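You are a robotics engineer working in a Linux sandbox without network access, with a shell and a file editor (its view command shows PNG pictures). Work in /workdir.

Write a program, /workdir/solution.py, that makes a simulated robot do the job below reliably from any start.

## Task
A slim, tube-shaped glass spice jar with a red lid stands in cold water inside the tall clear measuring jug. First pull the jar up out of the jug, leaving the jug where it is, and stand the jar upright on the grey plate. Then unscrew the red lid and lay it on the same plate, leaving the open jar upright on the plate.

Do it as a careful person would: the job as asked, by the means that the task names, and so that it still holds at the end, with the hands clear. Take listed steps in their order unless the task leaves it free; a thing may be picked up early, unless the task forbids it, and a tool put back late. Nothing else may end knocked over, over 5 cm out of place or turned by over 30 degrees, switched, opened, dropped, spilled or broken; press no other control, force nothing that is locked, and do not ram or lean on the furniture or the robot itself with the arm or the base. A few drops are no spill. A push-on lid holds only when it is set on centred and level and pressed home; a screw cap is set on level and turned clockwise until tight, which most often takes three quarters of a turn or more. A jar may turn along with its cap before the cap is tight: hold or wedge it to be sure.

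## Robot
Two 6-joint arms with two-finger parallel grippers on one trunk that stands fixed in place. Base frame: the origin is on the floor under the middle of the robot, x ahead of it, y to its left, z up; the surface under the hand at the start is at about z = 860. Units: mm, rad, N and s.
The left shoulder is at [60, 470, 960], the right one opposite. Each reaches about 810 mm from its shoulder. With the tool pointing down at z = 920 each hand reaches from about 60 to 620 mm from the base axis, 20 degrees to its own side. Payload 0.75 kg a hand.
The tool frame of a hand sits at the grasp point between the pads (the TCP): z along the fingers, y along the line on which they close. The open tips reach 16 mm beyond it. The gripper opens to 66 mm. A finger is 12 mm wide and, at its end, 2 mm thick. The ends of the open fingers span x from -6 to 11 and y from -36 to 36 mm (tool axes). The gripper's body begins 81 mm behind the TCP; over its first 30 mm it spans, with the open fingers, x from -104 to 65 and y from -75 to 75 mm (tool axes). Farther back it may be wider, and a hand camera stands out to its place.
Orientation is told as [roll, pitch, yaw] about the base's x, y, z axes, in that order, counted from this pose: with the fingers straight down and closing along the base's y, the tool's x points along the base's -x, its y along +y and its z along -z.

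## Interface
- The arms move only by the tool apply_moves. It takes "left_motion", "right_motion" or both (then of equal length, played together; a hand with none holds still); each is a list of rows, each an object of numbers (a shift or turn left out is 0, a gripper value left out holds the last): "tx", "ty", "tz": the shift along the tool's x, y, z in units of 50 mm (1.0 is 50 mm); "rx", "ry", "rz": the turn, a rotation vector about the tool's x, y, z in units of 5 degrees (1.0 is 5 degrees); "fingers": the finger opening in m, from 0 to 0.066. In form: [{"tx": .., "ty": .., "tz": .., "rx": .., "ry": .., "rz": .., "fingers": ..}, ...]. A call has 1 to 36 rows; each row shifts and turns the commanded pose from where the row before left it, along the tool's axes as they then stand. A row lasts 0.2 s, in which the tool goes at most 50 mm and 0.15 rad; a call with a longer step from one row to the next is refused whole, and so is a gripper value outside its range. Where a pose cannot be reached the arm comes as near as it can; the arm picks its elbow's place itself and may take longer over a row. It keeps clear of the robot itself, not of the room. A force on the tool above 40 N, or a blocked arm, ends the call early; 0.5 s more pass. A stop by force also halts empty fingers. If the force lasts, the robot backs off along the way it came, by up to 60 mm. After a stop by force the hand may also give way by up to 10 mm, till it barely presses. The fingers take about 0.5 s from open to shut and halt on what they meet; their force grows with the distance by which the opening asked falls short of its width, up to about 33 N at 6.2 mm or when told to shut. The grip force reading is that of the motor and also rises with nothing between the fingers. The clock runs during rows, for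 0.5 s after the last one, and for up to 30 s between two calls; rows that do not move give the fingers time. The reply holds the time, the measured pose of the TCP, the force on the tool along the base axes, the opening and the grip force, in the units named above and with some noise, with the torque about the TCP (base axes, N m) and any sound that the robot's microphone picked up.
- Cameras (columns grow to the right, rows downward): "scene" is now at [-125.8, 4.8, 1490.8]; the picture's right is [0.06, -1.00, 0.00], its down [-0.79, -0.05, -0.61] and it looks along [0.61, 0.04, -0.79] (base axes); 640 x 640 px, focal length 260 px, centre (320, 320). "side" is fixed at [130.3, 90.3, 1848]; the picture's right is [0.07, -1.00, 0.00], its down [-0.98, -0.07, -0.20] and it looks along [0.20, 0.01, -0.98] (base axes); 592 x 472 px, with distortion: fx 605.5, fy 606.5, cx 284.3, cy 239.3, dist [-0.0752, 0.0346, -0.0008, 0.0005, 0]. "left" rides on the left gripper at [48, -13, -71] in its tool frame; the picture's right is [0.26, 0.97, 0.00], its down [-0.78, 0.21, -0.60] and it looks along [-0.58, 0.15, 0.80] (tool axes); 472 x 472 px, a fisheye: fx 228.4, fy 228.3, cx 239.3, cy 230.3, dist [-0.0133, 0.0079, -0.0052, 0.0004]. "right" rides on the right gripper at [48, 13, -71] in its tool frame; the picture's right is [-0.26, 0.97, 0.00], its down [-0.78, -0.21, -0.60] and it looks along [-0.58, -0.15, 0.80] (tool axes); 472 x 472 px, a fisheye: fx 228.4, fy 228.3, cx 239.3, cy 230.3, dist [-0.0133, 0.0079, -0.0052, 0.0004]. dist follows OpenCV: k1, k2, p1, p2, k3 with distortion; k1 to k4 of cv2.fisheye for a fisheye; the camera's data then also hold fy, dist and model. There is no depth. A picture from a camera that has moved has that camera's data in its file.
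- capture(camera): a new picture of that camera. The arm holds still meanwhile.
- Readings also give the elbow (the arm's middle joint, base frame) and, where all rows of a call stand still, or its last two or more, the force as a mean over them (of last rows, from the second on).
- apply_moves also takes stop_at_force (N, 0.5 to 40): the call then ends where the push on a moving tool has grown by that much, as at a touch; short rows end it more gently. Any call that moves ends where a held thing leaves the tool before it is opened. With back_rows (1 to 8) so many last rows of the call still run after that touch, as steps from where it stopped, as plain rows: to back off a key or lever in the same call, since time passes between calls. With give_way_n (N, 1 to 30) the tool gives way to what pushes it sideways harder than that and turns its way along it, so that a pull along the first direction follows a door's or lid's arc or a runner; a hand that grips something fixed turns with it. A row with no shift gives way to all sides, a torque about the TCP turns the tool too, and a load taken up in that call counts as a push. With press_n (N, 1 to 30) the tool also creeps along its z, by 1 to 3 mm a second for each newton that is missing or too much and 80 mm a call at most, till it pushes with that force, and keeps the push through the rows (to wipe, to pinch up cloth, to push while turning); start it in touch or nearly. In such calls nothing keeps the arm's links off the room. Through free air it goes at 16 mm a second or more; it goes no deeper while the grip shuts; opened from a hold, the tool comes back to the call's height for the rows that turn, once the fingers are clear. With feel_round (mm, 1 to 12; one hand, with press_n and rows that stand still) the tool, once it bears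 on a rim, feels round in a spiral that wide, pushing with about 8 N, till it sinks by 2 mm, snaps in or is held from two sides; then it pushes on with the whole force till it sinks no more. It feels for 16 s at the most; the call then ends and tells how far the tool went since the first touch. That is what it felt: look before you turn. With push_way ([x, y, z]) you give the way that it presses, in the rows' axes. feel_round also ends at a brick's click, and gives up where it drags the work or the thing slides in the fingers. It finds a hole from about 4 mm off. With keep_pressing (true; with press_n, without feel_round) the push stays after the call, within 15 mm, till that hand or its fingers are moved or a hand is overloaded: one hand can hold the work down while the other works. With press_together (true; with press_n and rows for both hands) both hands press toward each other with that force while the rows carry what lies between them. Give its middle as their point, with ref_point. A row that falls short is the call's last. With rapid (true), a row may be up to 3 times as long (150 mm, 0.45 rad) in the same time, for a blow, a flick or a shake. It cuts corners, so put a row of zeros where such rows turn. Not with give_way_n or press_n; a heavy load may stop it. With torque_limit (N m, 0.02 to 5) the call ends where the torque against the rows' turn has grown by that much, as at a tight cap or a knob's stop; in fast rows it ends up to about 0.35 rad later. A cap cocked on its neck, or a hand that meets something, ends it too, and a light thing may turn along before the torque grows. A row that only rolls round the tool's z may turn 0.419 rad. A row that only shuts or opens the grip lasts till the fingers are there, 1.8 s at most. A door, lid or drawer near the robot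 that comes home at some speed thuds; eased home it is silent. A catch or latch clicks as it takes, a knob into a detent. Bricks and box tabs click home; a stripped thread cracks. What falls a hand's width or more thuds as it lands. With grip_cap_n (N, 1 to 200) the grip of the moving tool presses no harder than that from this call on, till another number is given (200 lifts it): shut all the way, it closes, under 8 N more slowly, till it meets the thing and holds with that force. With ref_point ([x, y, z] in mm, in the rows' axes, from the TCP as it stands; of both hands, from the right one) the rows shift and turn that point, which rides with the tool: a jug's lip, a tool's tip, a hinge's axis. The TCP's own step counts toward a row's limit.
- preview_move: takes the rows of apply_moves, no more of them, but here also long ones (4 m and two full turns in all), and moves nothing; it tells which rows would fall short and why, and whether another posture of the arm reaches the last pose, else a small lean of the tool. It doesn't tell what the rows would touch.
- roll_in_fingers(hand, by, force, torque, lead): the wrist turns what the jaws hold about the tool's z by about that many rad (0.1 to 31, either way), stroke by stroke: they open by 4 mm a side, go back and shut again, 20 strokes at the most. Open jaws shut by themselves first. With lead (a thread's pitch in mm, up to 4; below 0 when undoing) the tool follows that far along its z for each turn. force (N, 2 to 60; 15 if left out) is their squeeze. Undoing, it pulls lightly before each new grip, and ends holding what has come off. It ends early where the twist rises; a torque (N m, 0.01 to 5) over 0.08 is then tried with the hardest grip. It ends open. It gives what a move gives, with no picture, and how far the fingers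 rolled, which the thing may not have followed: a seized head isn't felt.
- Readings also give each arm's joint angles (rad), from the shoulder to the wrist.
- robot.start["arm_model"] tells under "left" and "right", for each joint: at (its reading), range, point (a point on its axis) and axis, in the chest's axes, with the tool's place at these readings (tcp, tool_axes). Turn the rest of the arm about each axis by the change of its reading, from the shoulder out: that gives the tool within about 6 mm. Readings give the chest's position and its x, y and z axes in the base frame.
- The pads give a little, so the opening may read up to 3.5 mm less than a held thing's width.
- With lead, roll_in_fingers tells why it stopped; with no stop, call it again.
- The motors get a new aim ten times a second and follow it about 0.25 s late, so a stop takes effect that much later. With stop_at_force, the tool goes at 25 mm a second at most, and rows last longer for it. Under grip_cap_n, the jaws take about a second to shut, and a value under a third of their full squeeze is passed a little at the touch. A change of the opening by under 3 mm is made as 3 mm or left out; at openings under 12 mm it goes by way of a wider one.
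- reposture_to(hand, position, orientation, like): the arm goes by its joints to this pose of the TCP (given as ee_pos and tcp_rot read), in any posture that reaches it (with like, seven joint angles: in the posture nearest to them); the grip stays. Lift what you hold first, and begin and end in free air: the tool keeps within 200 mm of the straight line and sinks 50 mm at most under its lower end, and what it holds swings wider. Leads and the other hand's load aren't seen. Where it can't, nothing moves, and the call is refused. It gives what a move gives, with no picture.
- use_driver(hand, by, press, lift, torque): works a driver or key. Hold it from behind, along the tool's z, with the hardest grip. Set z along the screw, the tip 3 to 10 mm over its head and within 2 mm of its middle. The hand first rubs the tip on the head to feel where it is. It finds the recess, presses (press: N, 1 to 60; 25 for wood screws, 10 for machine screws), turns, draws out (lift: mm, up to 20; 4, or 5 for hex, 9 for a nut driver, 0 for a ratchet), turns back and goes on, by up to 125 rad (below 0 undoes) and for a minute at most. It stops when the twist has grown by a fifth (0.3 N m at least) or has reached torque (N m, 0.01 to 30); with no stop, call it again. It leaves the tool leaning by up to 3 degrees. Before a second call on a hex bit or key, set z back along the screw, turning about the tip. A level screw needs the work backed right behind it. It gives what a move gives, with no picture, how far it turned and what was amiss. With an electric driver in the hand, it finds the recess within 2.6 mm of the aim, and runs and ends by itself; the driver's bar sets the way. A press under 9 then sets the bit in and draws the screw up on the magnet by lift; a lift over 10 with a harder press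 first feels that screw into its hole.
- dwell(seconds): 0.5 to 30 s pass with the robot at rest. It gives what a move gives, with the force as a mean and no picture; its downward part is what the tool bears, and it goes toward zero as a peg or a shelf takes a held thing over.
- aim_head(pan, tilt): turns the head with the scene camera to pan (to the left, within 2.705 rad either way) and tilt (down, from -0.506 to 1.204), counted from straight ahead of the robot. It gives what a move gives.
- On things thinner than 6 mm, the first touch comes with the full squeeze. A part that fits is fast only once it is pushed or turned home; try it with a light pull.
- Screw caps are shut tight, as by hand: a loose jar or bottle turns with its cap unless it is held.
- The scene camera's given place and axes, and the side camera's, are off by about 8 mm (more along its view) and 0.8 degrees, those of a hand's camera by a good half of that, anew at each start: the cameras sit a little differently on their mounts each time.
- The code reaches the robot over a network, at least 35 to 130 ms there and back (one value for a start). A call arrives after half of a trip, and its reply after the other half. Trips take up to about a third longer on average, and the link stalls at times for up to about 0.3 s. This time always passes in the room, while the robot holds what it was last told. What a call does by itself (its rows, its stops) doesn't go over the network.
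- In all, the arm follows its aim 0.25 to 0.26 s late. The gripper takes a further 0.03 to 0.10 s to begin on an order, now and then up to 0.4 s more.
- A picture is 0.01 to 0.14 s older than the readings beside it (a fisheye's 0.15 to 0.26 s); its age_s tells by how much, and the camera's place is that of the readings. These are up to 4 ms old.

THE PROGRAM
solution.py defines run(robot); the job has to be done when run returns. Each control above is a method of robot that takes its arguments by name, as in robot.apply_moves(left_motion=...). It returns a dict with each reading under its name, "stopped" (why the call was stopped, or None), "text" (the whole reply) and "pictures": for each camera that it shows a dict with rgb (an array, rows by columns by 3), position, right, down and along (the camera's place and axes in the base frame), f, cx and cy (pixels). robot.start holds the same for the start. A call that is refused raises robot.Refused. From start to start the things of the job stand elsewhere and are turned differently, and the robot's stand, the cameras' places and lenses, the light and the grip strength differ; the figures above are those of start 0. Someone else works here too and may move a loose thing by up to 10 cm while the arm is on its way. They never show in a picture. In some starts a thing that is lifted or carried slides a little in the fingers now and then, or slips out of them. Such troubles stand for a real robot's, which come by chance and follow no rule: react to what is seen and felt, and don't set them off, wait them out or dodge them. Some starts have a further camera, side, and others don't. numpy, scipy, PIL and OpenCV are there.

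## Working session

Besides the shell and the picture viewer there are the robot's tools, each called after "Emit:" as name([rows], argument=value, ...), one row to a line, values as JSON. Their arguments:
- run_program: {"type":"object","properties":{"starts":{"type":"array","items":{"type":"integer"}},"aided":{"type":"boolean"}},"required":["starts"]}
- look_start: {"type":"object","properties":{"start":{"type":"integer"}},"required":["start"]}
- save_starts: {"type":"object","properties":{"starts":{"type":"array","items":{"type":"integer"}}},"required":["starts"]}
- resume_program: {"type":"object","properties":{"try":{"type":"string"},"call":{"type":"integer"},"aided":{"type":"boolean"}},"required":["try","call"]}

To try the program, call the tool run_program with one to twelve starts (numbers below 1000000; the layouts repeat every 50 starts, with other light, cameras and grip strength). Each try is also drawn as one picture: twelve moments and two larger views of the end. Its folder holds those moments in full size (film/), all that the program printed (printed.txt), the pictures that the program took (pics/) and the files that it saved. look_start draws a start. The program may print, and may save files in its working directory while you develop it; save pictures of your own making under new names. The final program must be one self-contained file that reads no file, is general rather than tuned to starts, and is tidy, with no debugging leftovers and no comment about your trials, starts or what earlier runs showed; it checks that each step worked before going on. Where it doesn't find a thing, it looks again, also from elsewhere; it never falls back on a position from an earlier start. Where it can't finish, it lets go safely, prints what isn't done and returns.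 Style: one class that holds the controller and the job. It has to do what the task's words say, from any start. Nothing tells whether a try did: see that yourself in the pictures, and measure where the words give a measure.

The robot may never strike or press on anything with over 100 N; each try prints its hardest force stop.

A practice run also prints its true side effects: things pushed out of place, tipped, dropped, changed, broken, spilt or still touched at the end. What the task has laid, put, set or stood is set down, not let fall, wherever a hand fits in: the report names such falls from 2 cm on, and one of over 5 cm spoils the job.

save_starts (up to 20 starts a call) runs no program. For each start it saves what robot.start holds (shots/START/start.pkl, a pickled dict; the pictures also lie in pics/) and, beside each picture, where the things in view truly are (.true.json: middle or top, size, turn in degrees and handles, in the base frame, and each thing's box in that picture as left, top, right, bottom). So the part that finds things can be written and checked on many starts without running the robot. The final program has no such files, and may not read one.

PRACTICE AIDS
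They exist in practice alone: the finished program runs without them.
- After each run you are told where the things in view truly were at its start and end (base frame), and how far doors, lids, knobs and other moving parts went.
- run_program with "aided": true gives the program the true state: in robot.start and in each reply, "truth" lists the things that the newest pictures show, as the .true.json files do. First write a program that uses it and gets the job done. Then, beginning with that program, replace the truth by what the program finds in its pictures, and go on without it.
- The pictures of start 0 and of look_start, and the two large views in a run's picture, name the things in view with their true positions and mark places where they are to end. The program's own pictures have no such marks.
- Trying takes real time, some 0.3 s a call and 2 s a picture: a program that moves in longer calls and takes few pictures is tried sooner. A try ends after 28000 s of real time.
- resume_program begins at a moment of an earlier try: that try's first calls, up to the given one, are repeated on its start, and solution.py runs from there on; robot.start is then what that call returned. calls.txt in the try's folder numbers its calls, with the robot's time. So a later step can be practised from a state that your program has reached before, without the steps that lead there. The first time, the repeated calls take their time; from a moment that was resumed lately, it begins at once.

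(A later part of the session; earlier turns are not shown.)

```bash
cd /workdir && ls && cat mk.sh && wc -l src/core.py src/job.py && cat src/core.py
```

```text
__pycache__
mk.sh
out
pics
runs
shots
solution.py
src
start0
tools
cat src/core.py src/job.py > src/whole.py; cat src/whole.py src/devbase.py src/$1.py > solution.py; python3 -m py_compile solution.py
  531 src/core.py
  463 src/job.py
  994 total
"""Pull the spice jar out of the jug, stand it on the plate, unscrew its lid and lay the lid beside it.

Lengths are in mm, angles in rad. A pose is (position, axes). A jar is (middle of the lid's top, axis).
"""
from types import SimpleNamespace

import cv2
import numpy as np
from scipy.ndimage import map_coordinates
from scipy.optimize import least_squares
from scipy.spatial.transform import Rotation

HANDS = ("left", "right")
UP = np.array([0.0, 0.0, 1.0])
TOOL_DOWN = np.diag([-1.0, 1.0, -1.0])

# The things. Round shapes are rings of (depth under the lid's top, radius).
JAR_HEIGHT, LID_HEIGHT, THREAD_PITCH = 103.0, 18.0, 4.0
LID = ((0.0, 17.8), (1.5, 19.3), (18.0, 19.3))
SPICE = ((96.0, 20.5), (99.7, 20.2))
JUG_FLOOR_Z, JUG_RIM_Z, WATER_DEPTH, WATER_RADIUS = 864.0, 1005.0, 57.0, 52.0
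PLATE_RADIUS, PLATE_FLOOR_Z, PLATE_RIM_Z = 99.7, 866.5, 880.0
WORK_AREA, WORK_RADIUS = np.array([430.0, 0.0, 0.0]), 480.0

# The robot. Finger edges are (from, to, samples, bright side) in the tool's axes, with the fingers shut.
LINK, ARM_REACH, WRIST_TO_TCP, PAD_X = 303.0, 570.0, 200.0, 3.6
CARRY_Z, BODY_DEPTH, JUG_LEAN, STROKE = JUG_RIM_Z + 28, 30.0, 0.1, 5.5
FINGER_EDGES = (
    ((-1.2, 0.2, 16.0), (-21.4, 5.7, -40.0), 16, 1),
    ((8.4, 2.4, 16.0), (14.8, 15.4, -15.0), 12, -1),
    ((7.0, 0.2, 16.0), (0.2, 0.2, 16.0), 5, 1),
)
CAMERA_PLACE, CAMERA_CORNER = np.array([48.2, -12.8, -71.2]), np.array([65.0, 0.0, -66.0])
CAMERA_AXES = np.array([[0.2562, 0.9666, 0.0], [-0.7758, 0.2056, -0.5966], [-0.5767, 0.1529, 0.8026]])
COMPASS = np.exp(2j * np.pi * np.arange(60) / 60).view(float).reshape(-1, 2)


def norm(v):
    return np.linalg.norm(v, axis=-1)


def unit(v):
    return v / norm(v)[..., None]


def turn(rotvec):
    return Rotation.from_rotvec(rotvec).as_matrix()


def turn_between(a, b):
    return Rotation.from_matrix(b @ a.T).as_rotvec()


def nearest_rotation(m):
    u, _, vt = np.linalg.svd(m)
    return u @ vt


def leaning(heading, lean, axis=UP):
    """Tool axes that point down along an axis, with the tips swung toward the heading by lean."""
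    y = unit(np.cross(axis, heading))
    z = np.cross(y, axis) * np.sin(lean) - axis * np.cos(lean)
    return np.column_stack([np.cross(y, z), y, z])


def pads_at(point, axes):
    return point - PAD_X * axes[:, 0], axes


def ring(centre, radius, axis=UP, count=90):
    a = unit(np.cross(axis, [0.3, 0.9, 0.1]))
    t = np.linspace(0, 2 * np.pi, count, endpoint=False)[:, None]
    return centre + radius * (np.cos(t) * a + np.sin(t) * np.cross(axis, a))


def sample(image, uv):
    return map_coordinates(image, [uv[..., 1], uv[..., 0]], order=1, mode="nearest")


def to_pixels(view, local):
    k = view.dist
    if view.fisheye:
        r = np.hypot(local[..., 0], local[..., 1]) + 1e-9
        t = np.arctan2(r, local[..., 2])
        bent = t * np.polyval([k[3], k[2], k[1], k[0], 1.0], np.minimum(t, 1.6) ** 2)
        return local[..., :2] * (bent / r)[..., None] * view.f + view.centre
    x, y = np.moveaxis(local[..., :2] / np.maximum(local[..., 2:], 1e-6), -1, 0)
    r2 = x * x + y * y
    gain = np.polyval([k[4], k[1], k[0], 1.0], np.minimum(r2, 1.5))
    bent = [x * gain + 2 * k[2] * x * y + k[3] * (r2 + 2 * x * x),
            y * gain + 2 * k[3] * x * y + k[2] * (r2 + 2 * y * y)]
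    return np.stack(bent, -1) * view.f + view.centre


def project(view, points):
    return to_pixels(view, (points - view.position) @ view.axes)


def rays(view, uv):
    wanted = (np.asarray(uv, float) - view.centre) / view.f
    flat = wanted.copy()
    for _ in range(10):
        if view.fisheye:
            t = norm(flat)[..., None] + 1e-9
            local = np.concatenate([flat * np.sin(t) / t, np.cos(t)], -1)
        else:
            local = np.concatenate([flat, np.ones_like(flat[..., :1])], -1)
        flat += wanted - (to_pixels(view, local) - view.centre) / view.f
    return unit(local) @ view.axes.T


def on_level(view, uv, z):
    way = rays(view, uv)
    return view.position + way * (z - view.position[2]) / np.minimum(way[..., 2:], -1e-3)


def outline(view, top, axis, shape):
    """The outermost pixel of a round shape in each direction of the compass."""
    uv = project(view, np.vstack([ring(top - axis * depth, radius, axis) for depth, radius in shape]))
    return uv[(uv @ COMPASS.T).argmax(0)]


def robust_fit(misses, start, doubt):
    """Parameters that make most of the misses small, each held toward zero as far as its doubt is small."""
    def costs(change):
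        miss = misses(change)
        return np.r_[np.sign(miss) * np.sqrt(np.log1p(miss ** 2)), change / doubt]
    return least_squares(costs, start, x_scale=np.minimum(doubt, 10.0)).x


class Unfinished(Exception):
    pass


class JarJob:
    def __init__(self, robot):
        self.robot = robot
        self.state = dict(robot.start)
        self.fixed_cameras = {camera: np.array(picture["position"], float)
                              for camera, picture in robot.start["pictures"].items() if camera not in HANDS}
        self.plate = self.jug = self.plumb = self.jar = self.lid_offset = self.seat = self.worker = self.holder = None
        self.lid_off, self.failures = False, 0
        self.arm = {}
        for hand, side in zip(HANDS, (1, -1)):
            flip = np.array([1, side, 1])
            self.arm[hand] = SimpleNamespace(
                side=side, other=HANDS[side > 0], load=None, load_height=None, calibrated=False,
                shoulder=np.add(robot.start["chest position"], robot.start["arm_model"][hand]["point"][1]),
                camera_place=CAMERA_PLACE * flip,
                camera_axes=nearest_rotation((CAMERA_AXES * flip * [[side], [1], [1]]).T))
            self.forget_aim(hand)

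    # ---- Moving

    def call(self, control, **args):
        reply = getattr(self.robot, control)(**args)
        self.state.update(reply)
        return reply

    def pose(self, hand):
        axes = Rotation.from_euler("xyz", self.state[hand + "_tcp_rot"]).as_matrix() @ TOOL_DOWN
        return np.array(self.state[hand + "_ee_pos"], float), axes

    def opening(self, hand):
        return self.state[hand + "_opening"]

    def forget_aim(self, hand):
        arm = self.arm[hand]
        arm.aim, arm.lead, arm.twist = self.pose(hand), np.zeros(3), np.eye(3)

    def aim_for(self, hand, position, axes):
        """The command that brings the soft arm to a pose."""
        arm = self.arm[hand]
        return position + arm.lead, arm.twist @ axes

    def rows(self, hand, aims, step):
        position, axes = self.arm[hand].aim
        rows = []
        for goal, goal_axes in aims:
            spin = turn_between(axes, goal_axes)
            count = int(max(norm(goal - position) / step, norm(spin) / 0.12)) + 1
            for _ in range(count):
                values = np.r_[axes.T @ (goal - position) / 50, np.degrees(axes.T @ spin) / 5] / count
                rows.append(dict(zip(("tx", "ty", "tz", "rx", "ry", "rz"), values.tolist())))
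                axes = turn(spin / count) @ axes
            position = goal
        self.arm[hand].aim = position, axes
        return rows

    def play(self, hand, rows, **options):
        for first in range(0, len(rows), 36):
            reply = self.call("apply_moves", **{hand + "_motion": rows[first:first + 36]}, **options)
            trouble = reply["stopped"] or next((key for key in reply if "out of reach" in key), None)
            if trouble:
                self.forget_aim(hand)
                raise Unfinished(trouble)

    def move(self, hand, path, step=25.0):
        self.play(hand, self.rows(hand, [self.aim_for(hand, *pose) for pose in path], step))

    def wound_back(self, hand, position, axes):
        """A command from which every joint reaches the given one with its friction taken up the same way."""
        shoulder, wrist = self.arm[hand].shoulder, position - WRIST_TO_TCP * axes[:, 2]
        span, hinge = wrist - shoulder, np.cross(UP, self.outward(hand, wrist))
        elbow = shoulder + span / 2 + np.sqrt(max(LINK ** 2 - span @ span / 4, 0)) * unit(np.cross(span, hinge))
        fold = 0.022 if axes[2, 2] > -0.5 else -0.022
        lift = 0.028 + 0.035 * norm(span[:2]) / 1000
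        for point, spin in ((wrist, -0.01 * hinge), (elbow, fold * hinge), (shoulder, -lift * hinge), (shoulder, 0.01 * UP)):
            position, axes = point + turn(spin) @ (position - point), turn(spin) @ axes
        return position, axes

    def settle(self, hand, position, axes, within=2.0, step=25.0, via=()):
        """Go to a pose, and correct the command until the hand really is there."""
        arm = self.arm[hand]
        for _ in range(4):
            aim = self.aim_for(hand, position, axes)
            rows = self.rows(hand, [self.aim_for(hand, *pose) for pose in via] + [self.wound_back(hand, *aim)], step)
            self.play(hand, rows + [{}, {}] + self.rows(hand, [aim], 10.0) + [{}])
            now, now_axes = self.pose(hand)
            arm.lead, arm.twist, via = aim[0] - now, aim[1] @ now_axes.T, ()
            if norm(arm.lead) > 45:
                self.forget_aim(hand)
                raise Unfinished(f"the {hand} arm is held up")
            if norm(now - position) < within and norm(turn_between(now_axes, axes)) < 0.025:
                return

    def ease_to(self, hand, position, axes):
        """Go a short way to a pose where there is no room to overshoot, and make up for what falls short."""
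        self.move(hand, [(position, axes)], 8.0)
        for _ in range(2):
            short = np.clip(position - self.pose(hand)[0], -4, [4, 4, 0])
            if norm(short) > 2.0:
                self.arm[hand].lead += short
                self.move(hand, [(position, axes)], 4.0)

    def swing(self, hand, position, axes):
        """Go by the joints: the only way between pointing down and pointing sideways, past the straight wrist."""
        like = np.array(self.state[hand + "_joint angles"]) * [1, 1, 0, 1, 0, 0, 0]
        orientation = Rotation.from_matrix(axes @ TOOL_DOWN).as_euler("xyz")
        stopped = self.call("reposture_to", hand=hand, position=position.tolist(),
                            orientation=orientation.tolist(), like=like.tolist())["stopped"]
        self.forget_aim(hand)
        if stopped:
            raise Unfinished(stopped)
        self.arm[hand].aim = position, axes

    def fingers(self, hand, width, force=200):
        self.play(hand, [{"fingers": width / 1000}, {}], grip_cap_n=force)

    def outward(self, hand, point):
        return unit((point - self.arm[hand].shoulder) * [1, 1, 0])

    def distance(self, hand, point):
        return norm((point - self.arm[hand].shoulder)[:2])

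    def drawn_in(self, hand, point, distance):
        """The point, drawn toward the shoulder until it lies within a distance of it."""
        return point - self.outward(hand, point) * max(self.distance(hand, point) - distance, 0)

    def nearest_hand(self, point):
        return min(HANDS, key=lambda hand: self.distance(hand, point))

    def sideways(self, hand):
        return self.pose(hand)[1][2, 2] > -0.5

    def reaching(self, hand, point, axes, tool_point=(PAD_X, 0, 0)):
        """The pose with a point of the tool at a place, tilted toward the shoulder as far as the arm's reach needs."""
        hinge = np.cross(self.outward(hand, point), UP)
        for tilt in np.arange(0, 1.0, 0.01):
            tilted = turn(hinge * tilt) @ axes
            position = point - tilted @ tool_point
            if norm(position - WRIST_TO_TCP * tilted[:, 2] - self.arm[hand].shoulder) < ARM_REACH:
                return position, tilted
        raise Unfinished(f"the {hand} hand does not reach far enough")

    def from_above(self, hand, point, lean=0.0, axis=UP):
        return self.reaching(hand, point, leaning(self.outward(hand, point), lean, axis))

    def rest_pose(self, hand):
        return self.from_above(hand, self.arm[hand].shoulder + [200, -110 * self.arm[hand].side, 160])

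    def turning_pose(self, hand, toward):
        return self.from_above(hand, self.arm[hand].shoulder + self.outward(hand, toward) * 270 + UP * 150)

    def rise(self, hand):
        """Draw a hand that points down straight up, off what is between its fingers and out of the jug."""
        position, axes = self.pose(hand)
        places = position + np.outer((0.15, 0.4, 0.7, 1), UP * max(65, JUG_RIM_Z + 60 - position[2]))
        path = [self.reaching(hand, place, axes, np.zeros(3)) for place in places]
        self.move(hand, path + [self.from_above(hand, places[-1])], 15.0)

    def back_off(self, hand):
        """Draw a hand that points sideways back, off what is between its fingers."""
        position, axes = self.pose(hand)
        back = np.clip(self.distance(hand, position) - 320, 0, 100) * self.outward(hand, position)
        self.move(hand, [(position + UP * 8, axes), (position - back + UP * 25, axes)], 15.0)

    def withdraw(self, hand):
        """Take an empty hand to its place of rest."""
        if self.sideways(hand):
            self.back_off(hand)
            position, axes = self.pose(hand)
            self.move(hand, [(np.array([*position[:2], 1035]), axes)], 15.0)
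            self.swing(hand, *self.turning_pose(hand, position))
        elif self.pose(hand)[0][2] < 1090:
            self.rise(hand)
        self.move(hand, [self.rest_pose(hand)], 35.0)

    # ---- Seeing

    def look(self, camera):
        return self.make_view(camera, self.robot.capture(camera=camera)["pictures"][camera])

    def make_view(self, camera, picture):
        rgb = np.asarray(picture["rgb"], np.float32)
        r, g, b = np.moveaxis(cv2.GaussianBlur(rgb, (0, 0), 0.8), -1, 0)
        orange, crimson = np.maximum(g - b, 0), np.maximum(b - g, 0)
        view = SimpleNamespace(
            camera=camera, rgb=rgb, grey=(r + g + b) / 3, red=np.maximum(r - g - orange - 8 * crimson, 0) / (r + 40),
            hidden=np.pad(np.zeros_like(r[2:, 2:]), 1, constant_values=1),
            fisheye=picture.get("model") == "fisheye", dist=picture.get("dist", np.zeros(5)),
            f=np.array([picture["f"], picture.get("fy", picture["f"])]), centre=np.array([picture["cx"], picture["cy"]]),
            position=np.array(picture["position"], float),
            axes=nearest_rotation(np.array([picture["right"], picture["down"], picture["along"]], float).T))
        if camera in HANDS:
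            arm, (position, axes) = self.arm[camera], self.pose(camera)
            if not arm.calibrated and not arm.load:
                self.calibrate(view)
            view.position, view.axes = position + axes @ arm.camera_place, axes @ arm.camera_axes
            view.hidden = np.maximum(view.hidden, self.own_hand(view))
        return view

    def own_hand(self, view):
        """The pixels of a hand camera that show its own hand, or nothing."""
        arm = self.arm[view.camera]
        mask = np.ones(view.grey.shape, np.uint8)
        cv2.circle(mask, tuple(view.centre.astype(int).tolist()), 243, 0, -1)
        blade = [(-1.2, 0, 16), (8.4, 0, 16), (8.4, 2.4, 16), (14.8, 15.4, -15), (20, 5, -30), (20, 22, -30), (-24, 6, -46)]
        knuckle = [(x, y, z) for x, z in ((21, -31), (29, -40), (29, -50), (22, -66), (-24, -66), (-24, -46)) for y in (5.5, 27)]
        parts = [np.add(part, [0, self.opening(view.camera) / 2, 0]) * [1, side, 1] for part in (blade, knuckle) for side in (-1, 1)]
        parts.append(np.array([(x, y, z) for x in (-24, 20) for y in (-75, 75) for z in (-64, -66)]))
        parts.append(np.array([(x, y, z) for x in (-104, 0) for y in (-75, 75) for z in (-66, -110)]))
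        for corners in parts:
            lines = np.linspace(corners[:, None], corners[None], 12).reshape(12, -1, 3)
            uv = np.round(to_pixels(view, (lines - arm.camera_place) @ arm.camera_axes)).astype(np.int32)
            part = np.zeros_like(mask)
            cv2.polylines(part, list(np.ascontiguousarray(uv.transpose(1, 0, 2))), False, 1)
            cv2.drawContours(mask, cv2.findContours(part, cv2.RETR_EXTERNAL, cv2.CHAIN_APPROX_SIMPLE)[0], -1, 1, -1)
        return cv2.dilate(mask, np.ones((7, 7), np.uint8))

    def calibrate(self, view):
        """Find where a camera sits on its hand from the edges of the fingers."""
        arm = self.arm[view.camera]
        points, ways, signs = [], [], []
        for side in (-1, 1):
            for a, b, count, sign in FINGER_EDGES:
                a, b = (np.add(p, [0, self.opening(view.camera) / 2, 0]) * [1, side, 1] for p in (a, b))
                points.append(np.linspace(a, b, count + 1)[1:])
                ways += [unit(b - a)] * count
                signs += [-side * sign] * count
        points, nominal = np.vstack(points), CAMERA_PLACE * [1, arm.side, 1]

        def pixels(place, shift=0.0):
            return to_pixels(view, (points + shift - place[..., None, :]) @ arm.camera_axes)

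        along = unit(pixels(nominal, np.array(ways)) - pixels(nominal))
        out = along[:, ::-1] * [1, -1] * np.array(signs)[:, None]
        light, span = np.log(view.grey + 30), np.arange(-13.0, 13.1)
        places = nominal + np.stack(np.meshgrid(span, span, span), -1).reshape(-1, 3)
        uv = pixels(places)
        place = places[np.clip(sample(light, uv + 2.5 * out) - sample(light, uv - 2.5 * out), -0.3, 0.5).sum(1).argmax()]
        for _ in range(2):
            probes = pixels(place)[:, None] + out[:, None] * np.arange(-4, 4.1, 0.25)[:, None]
            rise = sample(view.grey, probes + 0.7 * out[:, None]) - sample(view.grey, probes - 0.7 * out[:, None])
            edges, seen = probes[np.arange(len(probes)), rise.argmax(1)], rise.max(1) > 10
            fit = least_squares(lambda p: ((edges - pixels(p)) * out).sum(1) * seen, place, loss="cauchy", f_scale=0.5)
            place = fit.x
        if np.mean(seen & (np.abs(fit.fun) < 1.0)) > 0.7:
            arm.camera_place, arm.calibrated = place, True

    def red_blobs(self, view, place, within):
        """Places at the height of a given one where a red patch has the size of the lid, the nearest first."""
        found = []
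        for level in (0.25, 0.12):
            for patch in cv2.findContours((view.red > level).astype(np.uint8), cv2.RETR_LIST, cv2.CHAIN_APPROX_NONE)[0]:
                hull = cv2.moments(cv2.convexHull(patch))
                if hull["m00"] > 25:
                    centre = np.array([hull["m10"], hull["m01"]]) / hull["m00"]
                    top = on_level(view, centre, place[2] - LID_HEIGHT / 2) + UP * LID_HEIGHT / 2
                    area = cv2.contourArea(outline(view, top, UP, LID).astype(np.float32))
                    if 0.4 * area < hull["m00"] < 1.7 * area and all(norm(top - other) > 8 for other in found):
                        found.append(top)
        found = [top for top in found if norm(top - place) < within and self.distance(self.nearest_hand(top), top) < 720]
        return sorted(found, key=lambda top: norm(top - place))

    def nudged(self, view, point, rim, facing, spread):
        """The point, shifted across the view so that the facing part of its rim lies on the edge of something red."""
        distance = norm(point - view.position)
        scale = view.f[0] / distance
        span = np.linspace(-spread, spread, 2 * int(spread) + 1) * scale
        shifts = np.stack(np.meshgrid(span, span), -1).reshape(-1, 1, 2)
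        gap = max(2.0 * scale, 1.5) * COMPASS[facing]
        fall = sample(view.red, rim[facing] + shifts - gap) - sample(view.red, rim[facing] + shifts + gap)
        middle = project(view, point)
        before, after = rays(view, [middle, middle + shifts[np.clip(fall, -0.1, 0.25).mean(1).argmax(), 0]])
        return point + distance * (after - before)

    def fit_red(self, view, top, axis, shape, height_doubt, sway=0.001):
        """Fit a round shape to red edges: its top, its axis and the share of its free outline that agrees."""
        def placed(change):
            return top + change[:3], turn([*change[3:], 0]) @ axis

        def misses(change):
            return ((edges - outline(view, *placed(change), shape)) * COMPASS).sum(1)

        change, scale = np.zeros(5), view.f[0] / norm(top - view.position)
        doubt = np.array([12, 12, height_doubt, sway, sway])
        for reach in (5.0, 3.0, 1.5):
            offsets = np.linspace(-1, 1, 61)[:, None] * max(reach * scale, 2.5)
            probes = outline(view, *placed(change), shape)[:, None] + COMPASS[:, None] * offsets
            fall = sample(view.red, probes - COMPASS[:, None]) - sample(view.red, probes + COMPASS[:, None])
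            edges = probes[np.arange(len(probes)), fall.argmax(1)]
            free = sample(view.hidden, edges) == 0
            seen = free & (fall.max(1) > 0.04)
            change = robust_fit(lambda c: misses(c) * seen / max(0.5, 0.15 * reach * scale), change, doubt)
        return *placed(change), np.sum(seen & (np.abs(misses(change)) < 1.3)) / max(free.sum(), 25)

    def see_lid(self, view, guesses):
        """The top and the axis of a lid close to the hand, from the guess at them that fits best, or None."""
        fits = [self.fit_red(view, self.nudged(view, top, outline(view, top, axis, LID), slice(None), 12.0), axis, LID, 8)
                for top, axis in guesses]
        top, axis, share = max(fits, key=lambda fit: fit[2])
        return (top, axis) if share > 0.55 else None

    def spot_lid(self, view, place, within):
        """The top of the lid at about the height of a place, within a distance of it, or None."""
        best, best_score = None, 1.15
        for blob in self.red_blobs(view, place, within):
            guess = self.nudged(view, blob, outline(view, blob, UP, LID), slice(None), 12.0)
            top, axis, share = self.fit_red(view, guess, UP, LID, 8, sway=0.4)
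            rim = outline(view, top, axis, LID)
            inside, outside = (np.median(sample(view.red, rim + (rim - rim.mean(0)) * gap)) for gap in (-0.25, 0.3))
            score = share + 2 * inside - 8 * outside
            if score > best_score:
                best, best_score = guess, score
        if best is not None:
            return self.fit_red(view, best, UP, LID, 8 if norm(best - view.position) < 165 else 0.5)[0]

    def see_jar(self, view, top, axis, spread):
        """The whole jar near where it is expected, seen from its side by its lid and its spice, or None."""
        for reach in (spread, 6.0):
            foot = top - axis * JAR_HEIGHT
            upper = COMPASS @ (project(view, top) - project(view, foot)) > 0
            rim = outline(view, top, axis, LID + SPICE)
            top, foot = self.nudged(view, top, rim, upper, reach), self.nudged(view, foot, rim, ~upper, reach + 5)
            scale, axis = np.clip(JAR_HEIGHT / norm(top - foot), 0.85, 1.15), unit(top - foot)
            top = view.position + (top - view.position) * scale
        top, axis, share = self.fit_red(view, top, axis, LID + SPICE, 8, sway=0.05)
        return (top, axis) if share > 0.4 else None

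    def see_water(self, view, top):
        """The middle of the water's surface round the jar, by its dark edge, or None."""
        span = np.arange(-45, 46, 1.5)
        centres = top + np.stack(np.meshgrid(span, span, -WATER_DEPTH), -1).reshape(-1, 3)
        rings = np.array([ring(0, WATER_RADIUS + offset, count=48) for offset in (-1.5, 2)])
        uv = project(view, centres[:, None, None] + rings)
        light = sample(np.log(view.grey + 30), uv)
        rise = (light[:, 1] - light[:, 0]) * (sample(view.hidden, uv).max(1) == 0)
        best = np.clip(rise, -0.03, 0.1).sum(1).argmax()
        return centres[best] if np.mean(rise[best] > 0.025) > 0.65 else None

    def sees_mouth(self, view, top):
        """Whether the open jar's mouth, a ring of glints, shows near where it is expected."""
        span = np.arange(-16, 17, 2.0)
        shifts = np.stack(np.meshgrid(span, span, 0), -1).reshape(-1, 1, 1, 3)
        rings = np.array([ring(top, radius, count=36) for radius in range(12, 21)])
        light = sample(np.log(view.grey + 30), project(view, rings + shifts))
        return np.mean(np.ptp(light, axis=1) > 0.1, axis=1).max() > 0.7

    def round_places(self, view, near, spread):
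        """The places at the height of the plate's rim that look most like a circle of its size."""
        span = np.arange(-spread - 130, spread + 130, 3.0)
        grid = np.dstack([*np.meshgrid(near[0] + span, near[1] + span), np.full((len(span),) * 2, PLATE_RIM_Z)])
        uv = project(view, grid)
        light = cv2.GaussianBlur(sample(np.log(view.grey + 30), uv), (0, 0), 0.8)
        slope = cv2.Sobel(light, cv2.CV_64F, 1, 0) + 1j * cv2.Sobel(light, cv2.CV_64F, 0, 1)
        edges = slope ** 2 / (np.abs(slope) ** 2 + 0.15 ** 2) * (sample(view.hidden, uv) == 0)
        steps = np.arange(-120, 121, 3.0)
        spoke = steps + 1j * steps[:, None]
        band = np.exp(-0.5 * ((np.abs(spoke) - PLATE_RADIUS) / 3) ** 2)
        kernel = band * np.exp(2j * np.angle(spoke)) / band.sum()
        score = sum(cv2.filter2D(part(edges), -1, part(kernel)) for part in (np.real, np.imag))
        peaks = (score == cv2.dilate(score, np.ones((9, 9)))) & (norm((grid - near)[..., :2]) < spread)
        return grid[peaks][np.argsort(-score[peaks])[:4]]

    def fit_plate(self, view, centre):
        """Fit the plate's rim: its middle, and the share of it that has an edge and plain grey inside."""
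        def rim(change, radius=PLATE_RADIUS):
            return project(view, ring(centre + change[:3], radius, turn([*change[3:], 0]) @ UP))

        def misses(change):
            return ((edges - rim(change)) * out).sum(1)

        doubt = np.array([300, 300, 5, 0.04, 0.04] if view.camera in HANDS else [300, 300, 2, 0.003, 0.003])
        light, change = np.log(view.grey + 30), np.zeros(5)
        for reach in (12.0, 6.0, 3.0):
            points = rim(change)
            out = unit(np.roll(points, 1, 0) - np.roll(points, -1, 0))[:, ::-1] * [1, -1]
            reaches = np.maximum(np.abs(((rim(change, PLATE_RADIUS + reach) - points) * out).sum(1)), 2)
            probes = points[:, None] + out[:, None] * np.outer(reaches, np.linspace(-1, 1, 41))[..., None]
            contrast = np.abs(sample(light, probes + out[:, None]) - sample(light, probes - out[:, None]))
            edges = probes[np.arange(len(probes)), contrast.argmax(1)]
            free = sample(view.hidden, edges) == 0
            seen = free & (contrast.max(1) > 0.04)
            change = robust_fit(lambda c: misses(c) * seen / 0.7, change, doubt)
        good = seen & (np.abs(misses(change)) < 1.0)
        inside = np.array([rim(change, radius) for radius in (55, 70, 90)])
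        colour = np.stack([sample(view.rgb[..., k], inside) for k in range(3)])
        tone, around = sample(light, inside), sample(light, rim(change, PLATE_RADIUS + 18))
        if good.any():
            usual = np.median(tone[:, good])
            plain = (np.ptp(colour, axis=0) < 0.3 * colour.max(0) + 5) & (np.abs(tone - usual) < 0.17)
            good &= (plain.sum(0) >= 2) & (0.05 < np.percentile(around[good], 85) - usual < 1.0)
        return centre + change[:3], good.sum() / max(free.sum(), 65)

    def see_plate(self, view, near, spread=140, least_share=0.3):
        """The middle of the plate's floor, or None."""
        fits = [self.fit_plate(view, centre) for centre in self.round_places(view, near, spread)]
        centre, share = max(fits, key=lambda fit: fit[1], default=(None, 0))
        return centre - UP * (PLATE_RIM_Z - PLATE_FLOOR_Z) if share > least_share else None
```

```bash
cd /workdir && cat src/job.py
```

```text
    def survey(self):
        """Views of the counter: from the fixed cameras, then from the free hands at several places."""
        for camera in self.fixed_cameras:
            yield self.look(camera)
        for x, y in ((340, 220), (340, 40), (430, 130)):
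            for hand in HANDS:
                point = np.array([x, y * self.arm[hand].side, 1150.0])
                if not self.arm[hand].load and norm((point - self.pose(self.arm[hand].other)[0])[:2]) > 220:
                    self.withdraw(hand)
                    self.settle(hand, *self.from_above(hand, point), within=10, step=35.0)
                    view = self.look(hand)
                    self.withdraw(hand)
                    yield view

    def find_plate(self):
        for view in self.survey():
            plate = self.see_plate(view, WORK_AREA, WORK_RADIUS, least_share=0.45)
            if plate is not None:
                self.plate = plate
                return
        raise Unfinished("the plate is not found")

    def hover(self, hand, point):
        """A view of a point from above, with the hand clear of the jug and the jar."""
        above = np.array([*point[:2], JUG_RIM_Z + 72 + 15 * self.failures]) - self.outward(hand, point) * 25
        self.settle(hand, *self.from_above(hand, self.drawn_in(hand, above, 470)), within=8, step=35.0)
        return self.look(hand)

    def find_lid(self, z):
        """Bring the nearest free hand over the lid, whose top is at a height: that hand and the lid's top."""
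        for view in self.survey():
            guess = self.spot_lid(view, WORK_AREA + UP * z, WORK_RADIUS)
            if guess is not None:
                hand = self.worker if self.lid_off else self.nearest_hand(guess)
                top = self.spot_lid(self.hover(hand, guess), guess, 150)
                if top is not None:
                    return hand, top
                self.withdraw(hand)
        raise Unfinished("the lid is not found")

    # ---- Holding

    def gripping(self, hand):
        return 28 < self.opening(hand) < 46

    def grip(self, hand, top, axis, height=JAR_HEIGHT, widest=46.0):
        self.fingers(hand, 0)
        if not self.gripping(hand) or self.opening(hand) > widest:
            raise Unfinished(f"the {hand} hand has no clean grip")
        self.arm[hand].load_height = height
        self.note_load(hand, top, axis)

    def note_load(self, hand, top, axis):
        position, axes = self.pose(hand)
        self.arm[hand].load = axes.T @ (top - position), axes.T @ axis

    def held(self, hand):
        position, axes = self.pose(hand)
        top, axis = self.arm[hand].load
        return position + axes @ top, axes @ axis

    def let_go(self, hand, width=66):
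        self.arm[hand].load = None
        self.fingers(hand, width)

    def check_lid(self, hand):
        """Make sure that the lid is in the hand, and note where it has slid to."""
        if not self.gripping(hand):
            raise Unfinished(f"the {hand} hand has lost its load")
        top, axis = self.held(hand)
        seen = self.see_lid(self.look(hand), [(top - axis * slide, axis) for slide in (0, 12, 24)])
        if seen:
            self.note_load(hand, *seen)

    def check_jar(self, hand):
        """Note where the jar has slid to in a hand that holds it from the side."""
        seen = self.see_jar(self.look(hand), *self.held(hand), 25.0)
        if seen:
            self.note_load(hand, *seen)

    def carrying(self, hand, foot, heading=None):
        """The pose that has the load's foot at a place, as upright as the arm's reach and the camera's housing allow."""
        top, axis = self.arm[hand].load
        heading = self.outward(hand, foot) if heading is None else heading
        upright = leaning(heading, 0) @ leaning(np.cross([0, 1, 0], axis), 0, axis).T
        tool_point = top - axis * self.arm[hand].load_height
        clearance = (upright @ (CAMERA_CORNER - tool_point))[2]
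        if self.sideways(hand) and clearance < 12:
            upright = turn(np.cross(UP, heading) * min((12 - clearance) / 80, 0.1)) @ upright
        return self.reaching(hand, foot, upright, tool_point)

    def foot(self, hand):
        top, axis = self.held(hand)
        return top - axis * self.arm[hand].load_height

    def carry(self, hand, foot, within=8.0):
        """Carry the load to a place, staying at its height for as long as the arm is not stretched."""
        near = self.drawn_in(hand, np.array([*foot[:2], max(self.foot(hand)[2], foot[2])]), 470)
        self.settle(hand, *self.carrying(hand, foot), within, via=[self.carrying(hand, near)])

    def lift(self, hand, way=UP):
        """Raise the load straight up until its foot is above the jug's rim."""
        foot, axes = self.foot(hand), self.pose(hand)[1]
        tool_point = axes.T @ (foot - self.pose(hand)[0])
        places = foot + np.outer((0.15, 0.45, 0.75, 1), way * (CARRY_Z - foot[2]))
        path = [self.reaching(hand, place, axes, tool_point) for place in places]
        self.settle(hand, *path[-1], within=10, step=15.0, via=path[:-1])

    def close_in(self, hand, top, axes, pose_at, stages):
        """Lower the open fingers round the lid, aiming anew from a picture at each stage. Gives its top and axis."""
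        across = pose_at(top)[1][:, 1]
        way = unit(axes[0] - across * (axes[0] @ across))
        for height, within, width in stages:
            for _ in range(3):
                self.settle(hand, *pose_at(top + way * height), within, 20.0 if height > 60 else 10.0)
                if abs(self.opening(hand) - width) > 3:
                    self.fingers(hand, width)
                expected, seen = top, self.see_lid(self.look(hand), [(top, axis) for axis in axes])
                if seen is None:
                    raise Unfinished("the lid is not where it was")
                top = seen[0]
                if norm(top - expected) < max(7, height / 5):
                    break
        return seen

    def pick_up(self, hand, top, depth, height=JAR_HEIGHT):
        """Take the jar, or the loose lid, from above with the pads at a depth under its top, and lift it."""
        farthest = self.plate + self.outward(hand, self.plate) * 35 + UP * 75
        lean = np.arccos(min(-self.from_above(hand, farthest)[1][2, 2], 1.0))
        top, _ = self.close_in(hand, top, [UP], lambda point: self.from_above(hand, point, lean), ((68, 5, 60), (22, 2, 60)))
        self.ease_to(hand, *self.from_above(hand, top - UP * depth, lean))
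        self.grip(hand, top, UP, height)
        self.lift(hand)
        self.check_lid(hand)

    def look_into_jug(self, hand, top):
        """The lid's top, and how far it lies off the jug's middle."""
        self.settle(hand, *self.from_above(hand, top + UP * 68, JUG_LEAN), within=5)
        view = self.look(hand)
        top = self.spot_lid(view, top, 150)
        water = None if top is None else self.see_water(view, top)
        if water is None:
            raise Unfinished("the jar is not seen in the jug")
        if self.plumb is None:
            self.plumb = unit(top - water) if norm((top - water)[:2]) < 10 else UP
        self.jug = water + self.plumb * (WATER_DEPTH - JAR_HEIGHT)
        return top, (top - water - self.plumb * WATER_DEPTH) * [1, 1, 0]

    def pull_out(self, hand, top):
        """Take the jar by its lid, with the fingers narrow and leaning away from the jug's wall, and lift it out."""
        def pose_at(point):
            return self.reaching(hand, point - offset / 7, leaning(heading, lean, self.plumb))

        top, offset = self.look_into_jug(hand, top)
        heading = self.outward(hand, top)
        if norm(offset) < 6:
            lean, axes, stages = JUG_LEAN, [self.plumb], ((26, 3, 53), (20, 2, 48), (10, 2, 43))
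        else:
            roll = np.arctan2(np.cross(heading, offset)[2], heading @ offset)
            heading, lean = turn(UP * np.clip(roll, -2.5, 2.5)) @ heading, min(norm(offset) / 70, 0.4)
            if pose_at(top)[1][:, 2] @ heading < 0:
                heading, lean = -heading, 0.0
            axes = [unit(self.plumb + offset * tilt) for tilt in (0, 0.012, 0.018)]
            stages = (68, 5, 46), (32, 2, 46), (23, 1.5, 46)
        top, axis = self.close_in(hand, top, axes, pose_at, stages)
        self.ease_to(hand, *pose_at(top + self.plumb * (2.5 + 5 * lean)))
        self.grip(hand, top, axis, widest=40.5)
        self.lift(hand, unit(self.plumb - offset / 200))
        self.move(hand, [self.carrying(hand, self.foot(hand))])
        self.check_lid(hand)

    def share(self, giver, height, pitch):
        """Hold the jar before the chest, and let the other hand grip its body from the side."""
        def grip_pose(back):
            point = top - axis * (JAR_HEIGHT - height)
            axes = leaning(self.outward(hand, point), np.pi / 2 - pitch, axis)
            return point - axes @ [PAD_X, 0, back], axes

        hand = self.arm[giver].other
        foot = np.array([200, 60 * self.arm[giver].side, 957.0])
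        top, axis, heading = foot + UP * JAR_HEIGHT, UP, -self.outward(hand, foot)
        self.move(giver, [self.carrying(giver, foot + UP * 80 - heading * 110, heading)])
        self.move(hand, [self.turning_pose(hand, top)], 35.0)
        self.swing(hand, *grip_pose(115))
        self.settle(giver, *self.carrying(giver, foot, heading), within=5)
        self.check_lid(giver)
        top, axis = self.held(giver)
        for back, within, spread in ((85, 5, 50.0), (45, 2, 10.0)):
            self.settle(hand, *grip_pose(back), within, 15.0)
            seen = self.see_jar(self.look(hand), top, axis, spread)
            if seen is None:
                raise Unfinished(f"the {hand} hand does not see the jar")
            top, axis = seen
        self.ease_to(hand, *grip_pose(0))
        self.grip(hand, top, axis)

    def set_down(self, hand, spot, width=66):
        """Lower the load in small steps until it is held up from below, and let go."""
        position, axes = self.carrying(hand, spot)
        heights = [np.inf, np.inf]
        for asked in np.arange(33, -37, -3.0):
            self.move(hand, [(position + UP * asked, axes)], 3.5)
            heights.append(self.pose(hand)[0][2] - position[2])
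            if heights[-1] - asked > (4 if heights[-3] - heights[-1] < 1.2 else 13):
                self.move(hand, [(position + UP * (heights[-1] - 1), axes)], 3.5)
                return self.let_go(hand, width)
        raise Unfinished("nothing is felt under the load")

    def follow_plate(self, view):
        plate = self.see_plate(view, self.plate)
        if plate is None:
            raise Unfinished("the plate is not where it was")
        self.plate = plate

    def find_plate_anew(self, hand):
        """After a failed try, draw the load back out of the cameras' way and search for the plate."""
        if self.failures:
            self.carry(hand, self.drawn_in(hand, np.array([*self.foot(hand)[:2], CARRY_Z]), 330))
            self.find_plate()

    def lookout(self, hand):
        """The place for the load's foot from which the hand's camera sees the plate past the load."""
        for back in range(130, -20, -10):
            foot = self.plate - self.outward(hand, self.plate) * back + UP * (183 - self.arm[hand].load_height)
            position, axes = self.carrying(hand, foot)
            way = axes.T @ (self.plate - position) - CAMERA_PLACE
            if way[0] > -0.22 * way[2]:
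                break
        return foot

    def place_from_above(self, hand, choose_spot):
        """Set the load down on the plate, at the spot that choose_spot picks from a view of it."""
        self.carry(hand, self.lookout(hand))
        spot = None
        for _ in range(4):
            view = self.look(hand)
            self.follow_plate(view)
            aimed_at, spot = spot, choose_spot(view)
            self.settle(hand, *self.carrying(hand, spot + UP * 38), within=2.5, step=15.0)
            if aimed_at is not None and norm(spot - aimed_at) < 20:
                return self.set_down(hand, spot)
        raise Unfinished("the plate does not keep still")

    def place_from_side(self, hand):
        """Stand the jar on the middle of the plate, steered by a fixed camera that sees both."""
        for camera, place in self.fixed_cameras.items():
            sight = place - self.plate
            self.carry(hand, self.plate + sight / sight[2] * (JAR_HEIGHT + 45) - UP * JAR_HEIGHT)
            self.check_jar(hand)
            view, top = self.look(camera), self.held(hand)[0]
            plate, lids = self.see_plate(view, self.plate), self.red_blobs(view, top, 75)
            if plate is not None and lids:
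                break
        else:
            raise Unfinished("no camera sees both the jar and the plate")
        for _ in range(3):
            self.plate, spot = plate, plate + top - lids[0]
            self.settle(hand, *self.carrying(hand, spot + UP * 38), within=3, step=15.0)
            plate = self.see_plate(self.look(camera), plate)
            if plate is None or norm(plate - self.plate) < 12:
                return self.set_down(hand, spot)
        raise Unfinished("the plate does not keep still")

    def inspect(self, height):
        """Look at the plate from above: the view, and the top of the lid that is expected at a height over it."""
        view = self.hover(self.worker, self.plate)
        self.follow_plate(view)
        top = self.spot_lid(view, self.plate + UP * height, 48)
        if top is None:
            raise Unfinished("the lid is not seen over the plate's floor")
        return view, top

    # ---- The job

    def reaches_plate_upright(self, hand):
        if self.sideways(hand) or self.distance(hand, self.plate) > 680:
            return False
        return (self.carrying(hand, self.plate)[1] @ self.arm[hand].load[1])[2] > np.cos(0.06)

    def stand_jar(self):
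        """Pull the jar out of the jug and stand it on the plate, by way of the other hand if the plate is too far."""
        hand = next((hand for hand in HANDS if self.arm[hand].load), None)
        if hand is None:
            self.find_plate()
            hand, top = self.find_lid(JUG_FLOOR_Z + JAR_HEIGHT)
            if norm((top - self.plate)[:2]) < PLATE_RADIUS + 20:
                self.pick_up(hand, top, depth=-3)
            else:
                self.pull_out(hand, top)
        self.find_plate_anew(hand)
        if self.reaches_plate_upright(hand):
            self.place_from_above(hand, lambda view: self.plate - self.outward(hand, self.plate) * 10)
        else:
            if not self.sideways(hand):
                self.share(hand, height=53, pitch=0.27)
                self.let_go(hand)
                self.withdraw(hand)
                hand = self.arm[hand].other
            self.place_from_side(hand)
        self.jug = None
        self.withdraw(hand)
        self.worker = self.nearest_hand(self.plate)
        self.holder = self.arm[self.worker].other
        self.jar = self.inspect(JAR_HEIGHT)[1]

    def seated_top(self):
        """Where the worker finds the lid's top on the jar in the holder's hand."""
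        return self.held(self.holder)[0] + self.seat.offset

    def hold_jar(self):
        """Get the jar into the holder's hand, and note the pose in which the worker can take it back."""
        worker, holder = self.worker, self.holder
        if not self.arm[worker].load:
            top, self.jar = self.jar, None
            if top is None:
                top = self.find_lid(PLATE_FLOOR_Z + JAR_HEIGHT)[1]
            self.pick_up(worker, top, BODY_DEPTH)
        self.share(worker, height=30, pitch=0.03)
        (top, axis), axes = self.held(worker), self.pose(worker)[1]
        self.seat = SimpleNamespace(offset=top - self.held(holder)[0], axis=axis, axes=axes)
        self.let_go(worker, 60)
        top, _ = self.close_in(worker, top, [axis], lambda point: pads_at(point, axes), [(10, 2, 56)])
        self.seat.offset = top - self.held(holder)[0]

    def turn_lid(self):
        """Grip the lid with the wrist wound up, and turn it back in one long stroke."""
        hand, top, axis = self.worker, self.seated_top(), self.seat.axis
        square = leaning(self.outward(hand, top), 0, axis)
        wound = square @ turn([0, 0, STROKE / 2])
        self.move(hand, [(top + axis * 35, axes) for axes in (self.pose(hand)[1], square, wound)])
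        top, _ = self.close_in(hand, top, [axis], lambda point: (point, wound), [(20, 2, 56), (3, 2, 56)])
        self.grip(hand, top, axis, LID_HEIGHT)
        position, axes = self.pose(hand)
        rise = axis * THREAD_PITCH * STROKE / (2 * np.pi)
        self.move(hand, [(position + rise * share, axes @ turn([0, 0, -STROKE * share])) for share in (0.25, 0.5, 0.75, 1)])

    def lid_lifts(self):
        """Pull lightly at the lid, and go back if it does not part from the jar."""
        position, axes = self.pose(self.worker)
        gap = self.held(self.worker)[0] - self.seated_top()
        self.move(self.worker, [(position + self.seat.axis * 16, axes)], 3.0)
        if (self.held(self.worker)[0] - self.seated_top() - gap) @ self.seat.axis > 8:
            return True
        self.move(self.worker, [(position, axes)], 5.0)
        return False

    def unscrew(self):
        hand = self.worker
        if not self.arm[self.holder].load:
            self.hold_jar()
        for _ in range(4):
            if not self.arm[hand].load:
                self.turn_lid()
            if self.lid_lifts():
                self.lid_off = True
                return
            self.let_go(hand, 56)
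        raise Unfinished("the lid does not come off")

    def lay_lid(self):
        hand = self.worker
        if not self.arm[hand].load:
            self.pick_up(*self.find_lid(PLATE_FLOOR_Z + LID_HEIGHT), -3, LID_HEIGHT)
        elif norm(self.held(hand)[0] - self.seated_top()) < 50:
            position, axes = self.pose(hand)
            position = position + self.seat.axis * 28
            self.move(hand, [(position, axes), (position, leaning(self.outward(hand, position), 0))], 10.0)
            self.check_lid(hand)
        self.find_plate_anew(hand)
        self.place_from_above(hand, lambda view: self.plate - self.outward(hand, self.plate) * 32)
        self.rise(hand)
        self.lid_offset = (self.inspect(LID_HEIGHT)[1] - self.plate) * [1, 1, 0]

    def take_back(self):
        """The worker takes the jar out of the holder's hand, gripping it below its shoulder."""
        worker, holder, axis, axes = self.worker, self.holder, self.seat.axis, self.seat.axes
        if not self.arm[worker].load:
            top = self.seated_top()
            self.fingers(worker, 66)
            self.settle(worker, *pads_at(top + axis * 25, axes), via=[pads_at(top + axis * 70, axes)])
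            self.settle(worker, *pads_at(top - axis * BODY_DEPTH, axes), step=10.0)
            self.grip(worker, top, axis)
        self.let_go(holder)
        self.back_off(holder)
        self.lift(worker)
        self.withdraw(holder)

    def beside_lid(self, view):
        lid = self.spot_lid(view, self.plate + UP * LID_HEIGHT, 60)
        if lid is not None:
            self.lid_offset = (lid - self.plate) * [1, 1, 0]
        return self.plate + self.lid_offset + 57 * unit(5 * self.outward(self.worker, self.plate) - self.lid_offset)

    def stand_open_jar(self):
        if self.arm[self.holder].load:
            self.take_back()
        if self.arm[self.worker].load:
            self.find_plate_anew(self.worker)
            self.place_from_above(self.worker, self.beside_lid)
            self.rise(self.worker)
        view, _ = self.inspect(LID_HEIGHT)
        if not self.sees_mouth(view, self.beside_lid(view) + UP * JAR_HEIGHT):
            raise Unfinished("the open jar is not seen standing on the plate")
        self.withdraw(self.worker)

    def clear_hands(self):
        """Find out what each hand still holds, and take the empty ones out of the way."""
        self.call("dwell", seconds=1.0)
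        for hand in sorted(HANDS, key=self.sideways):
            if self.arm[hand].load and not self.gripping(hand):
                self.arm[hand].load = None
            if not self.arm[hand].load:
                if self.state[hand + "_gripper_force"] > 2:
                    self.fingers(hand, np.clip(self.opening(hand) + 8, 46, 66))
                self.withdraw(hand)
                self.fingers(hand, 66)

    def put_down(self):
        """Set down whatever is still held: back into the jug, or else on the plate."""
        if self.seat and self.arm[self.holder].load and not self.lid_off:
            self.let_go(self.worker)
        for hand in sorted(HANDS, key=self.sideways):
            if self.arm[hand].load:
                if self.seat and hand == self.holder:
                    self.take_back()
                    hand = self.worker
                spot = self.plate + self.outward(hand, self.plate) * (-32 if self.arm[hand].load_height == LID_HEIGHT else 25)
                if not self.sideways(hand):
                    spot = spot if self.jug is None else self.jug
                    self.lift(hand)
                    self.carry(hand, np.array([*spot[:2], CARRY_Z]))
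                self.carry(hand, spot + UP * 38, within=3)
                self.set_down(hand, spot, 53)
                self.withdraw(hand)

    def attempt(self, step, tries):
        for failures in range(tries):
            self.failures = failures
            try:
                step()
                return True
            except (Unfinished, self.robot.Refused) as trouble:
                print(f"Trouble in {step.__name__}: {trouble}")
                if step != self.clear_hands:
                    self.attempt(self.clear_hands, 2)
        return False

    def run(self):
        steps = {"pull the jar out and stand it on the plate": self.stand_jar,
                 "unscrew the lid": self.unscrew,
                 "lay the lid on the plate": self.lay_lid,
                 "leave the open jar upright on the plate": self.stand_open_jar}
        for hand in HANDS:
            self.make_view(hand, self.robot.start["pictures"][hand])
        self.attempt(self.clear_hands, 2)
        for done, step in enumerate(steps.values()):
            if not self.attempt(step, 4):
                print("Not done: " + "; ".join(list(steps)[done:]) + ".")
                if not self.attempt(self.put_down, 2):
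                    print("A hand may still hold something: it found no safe place to let go.")
                return
        print("Done: the open jar and its lid are on the plate.")
```

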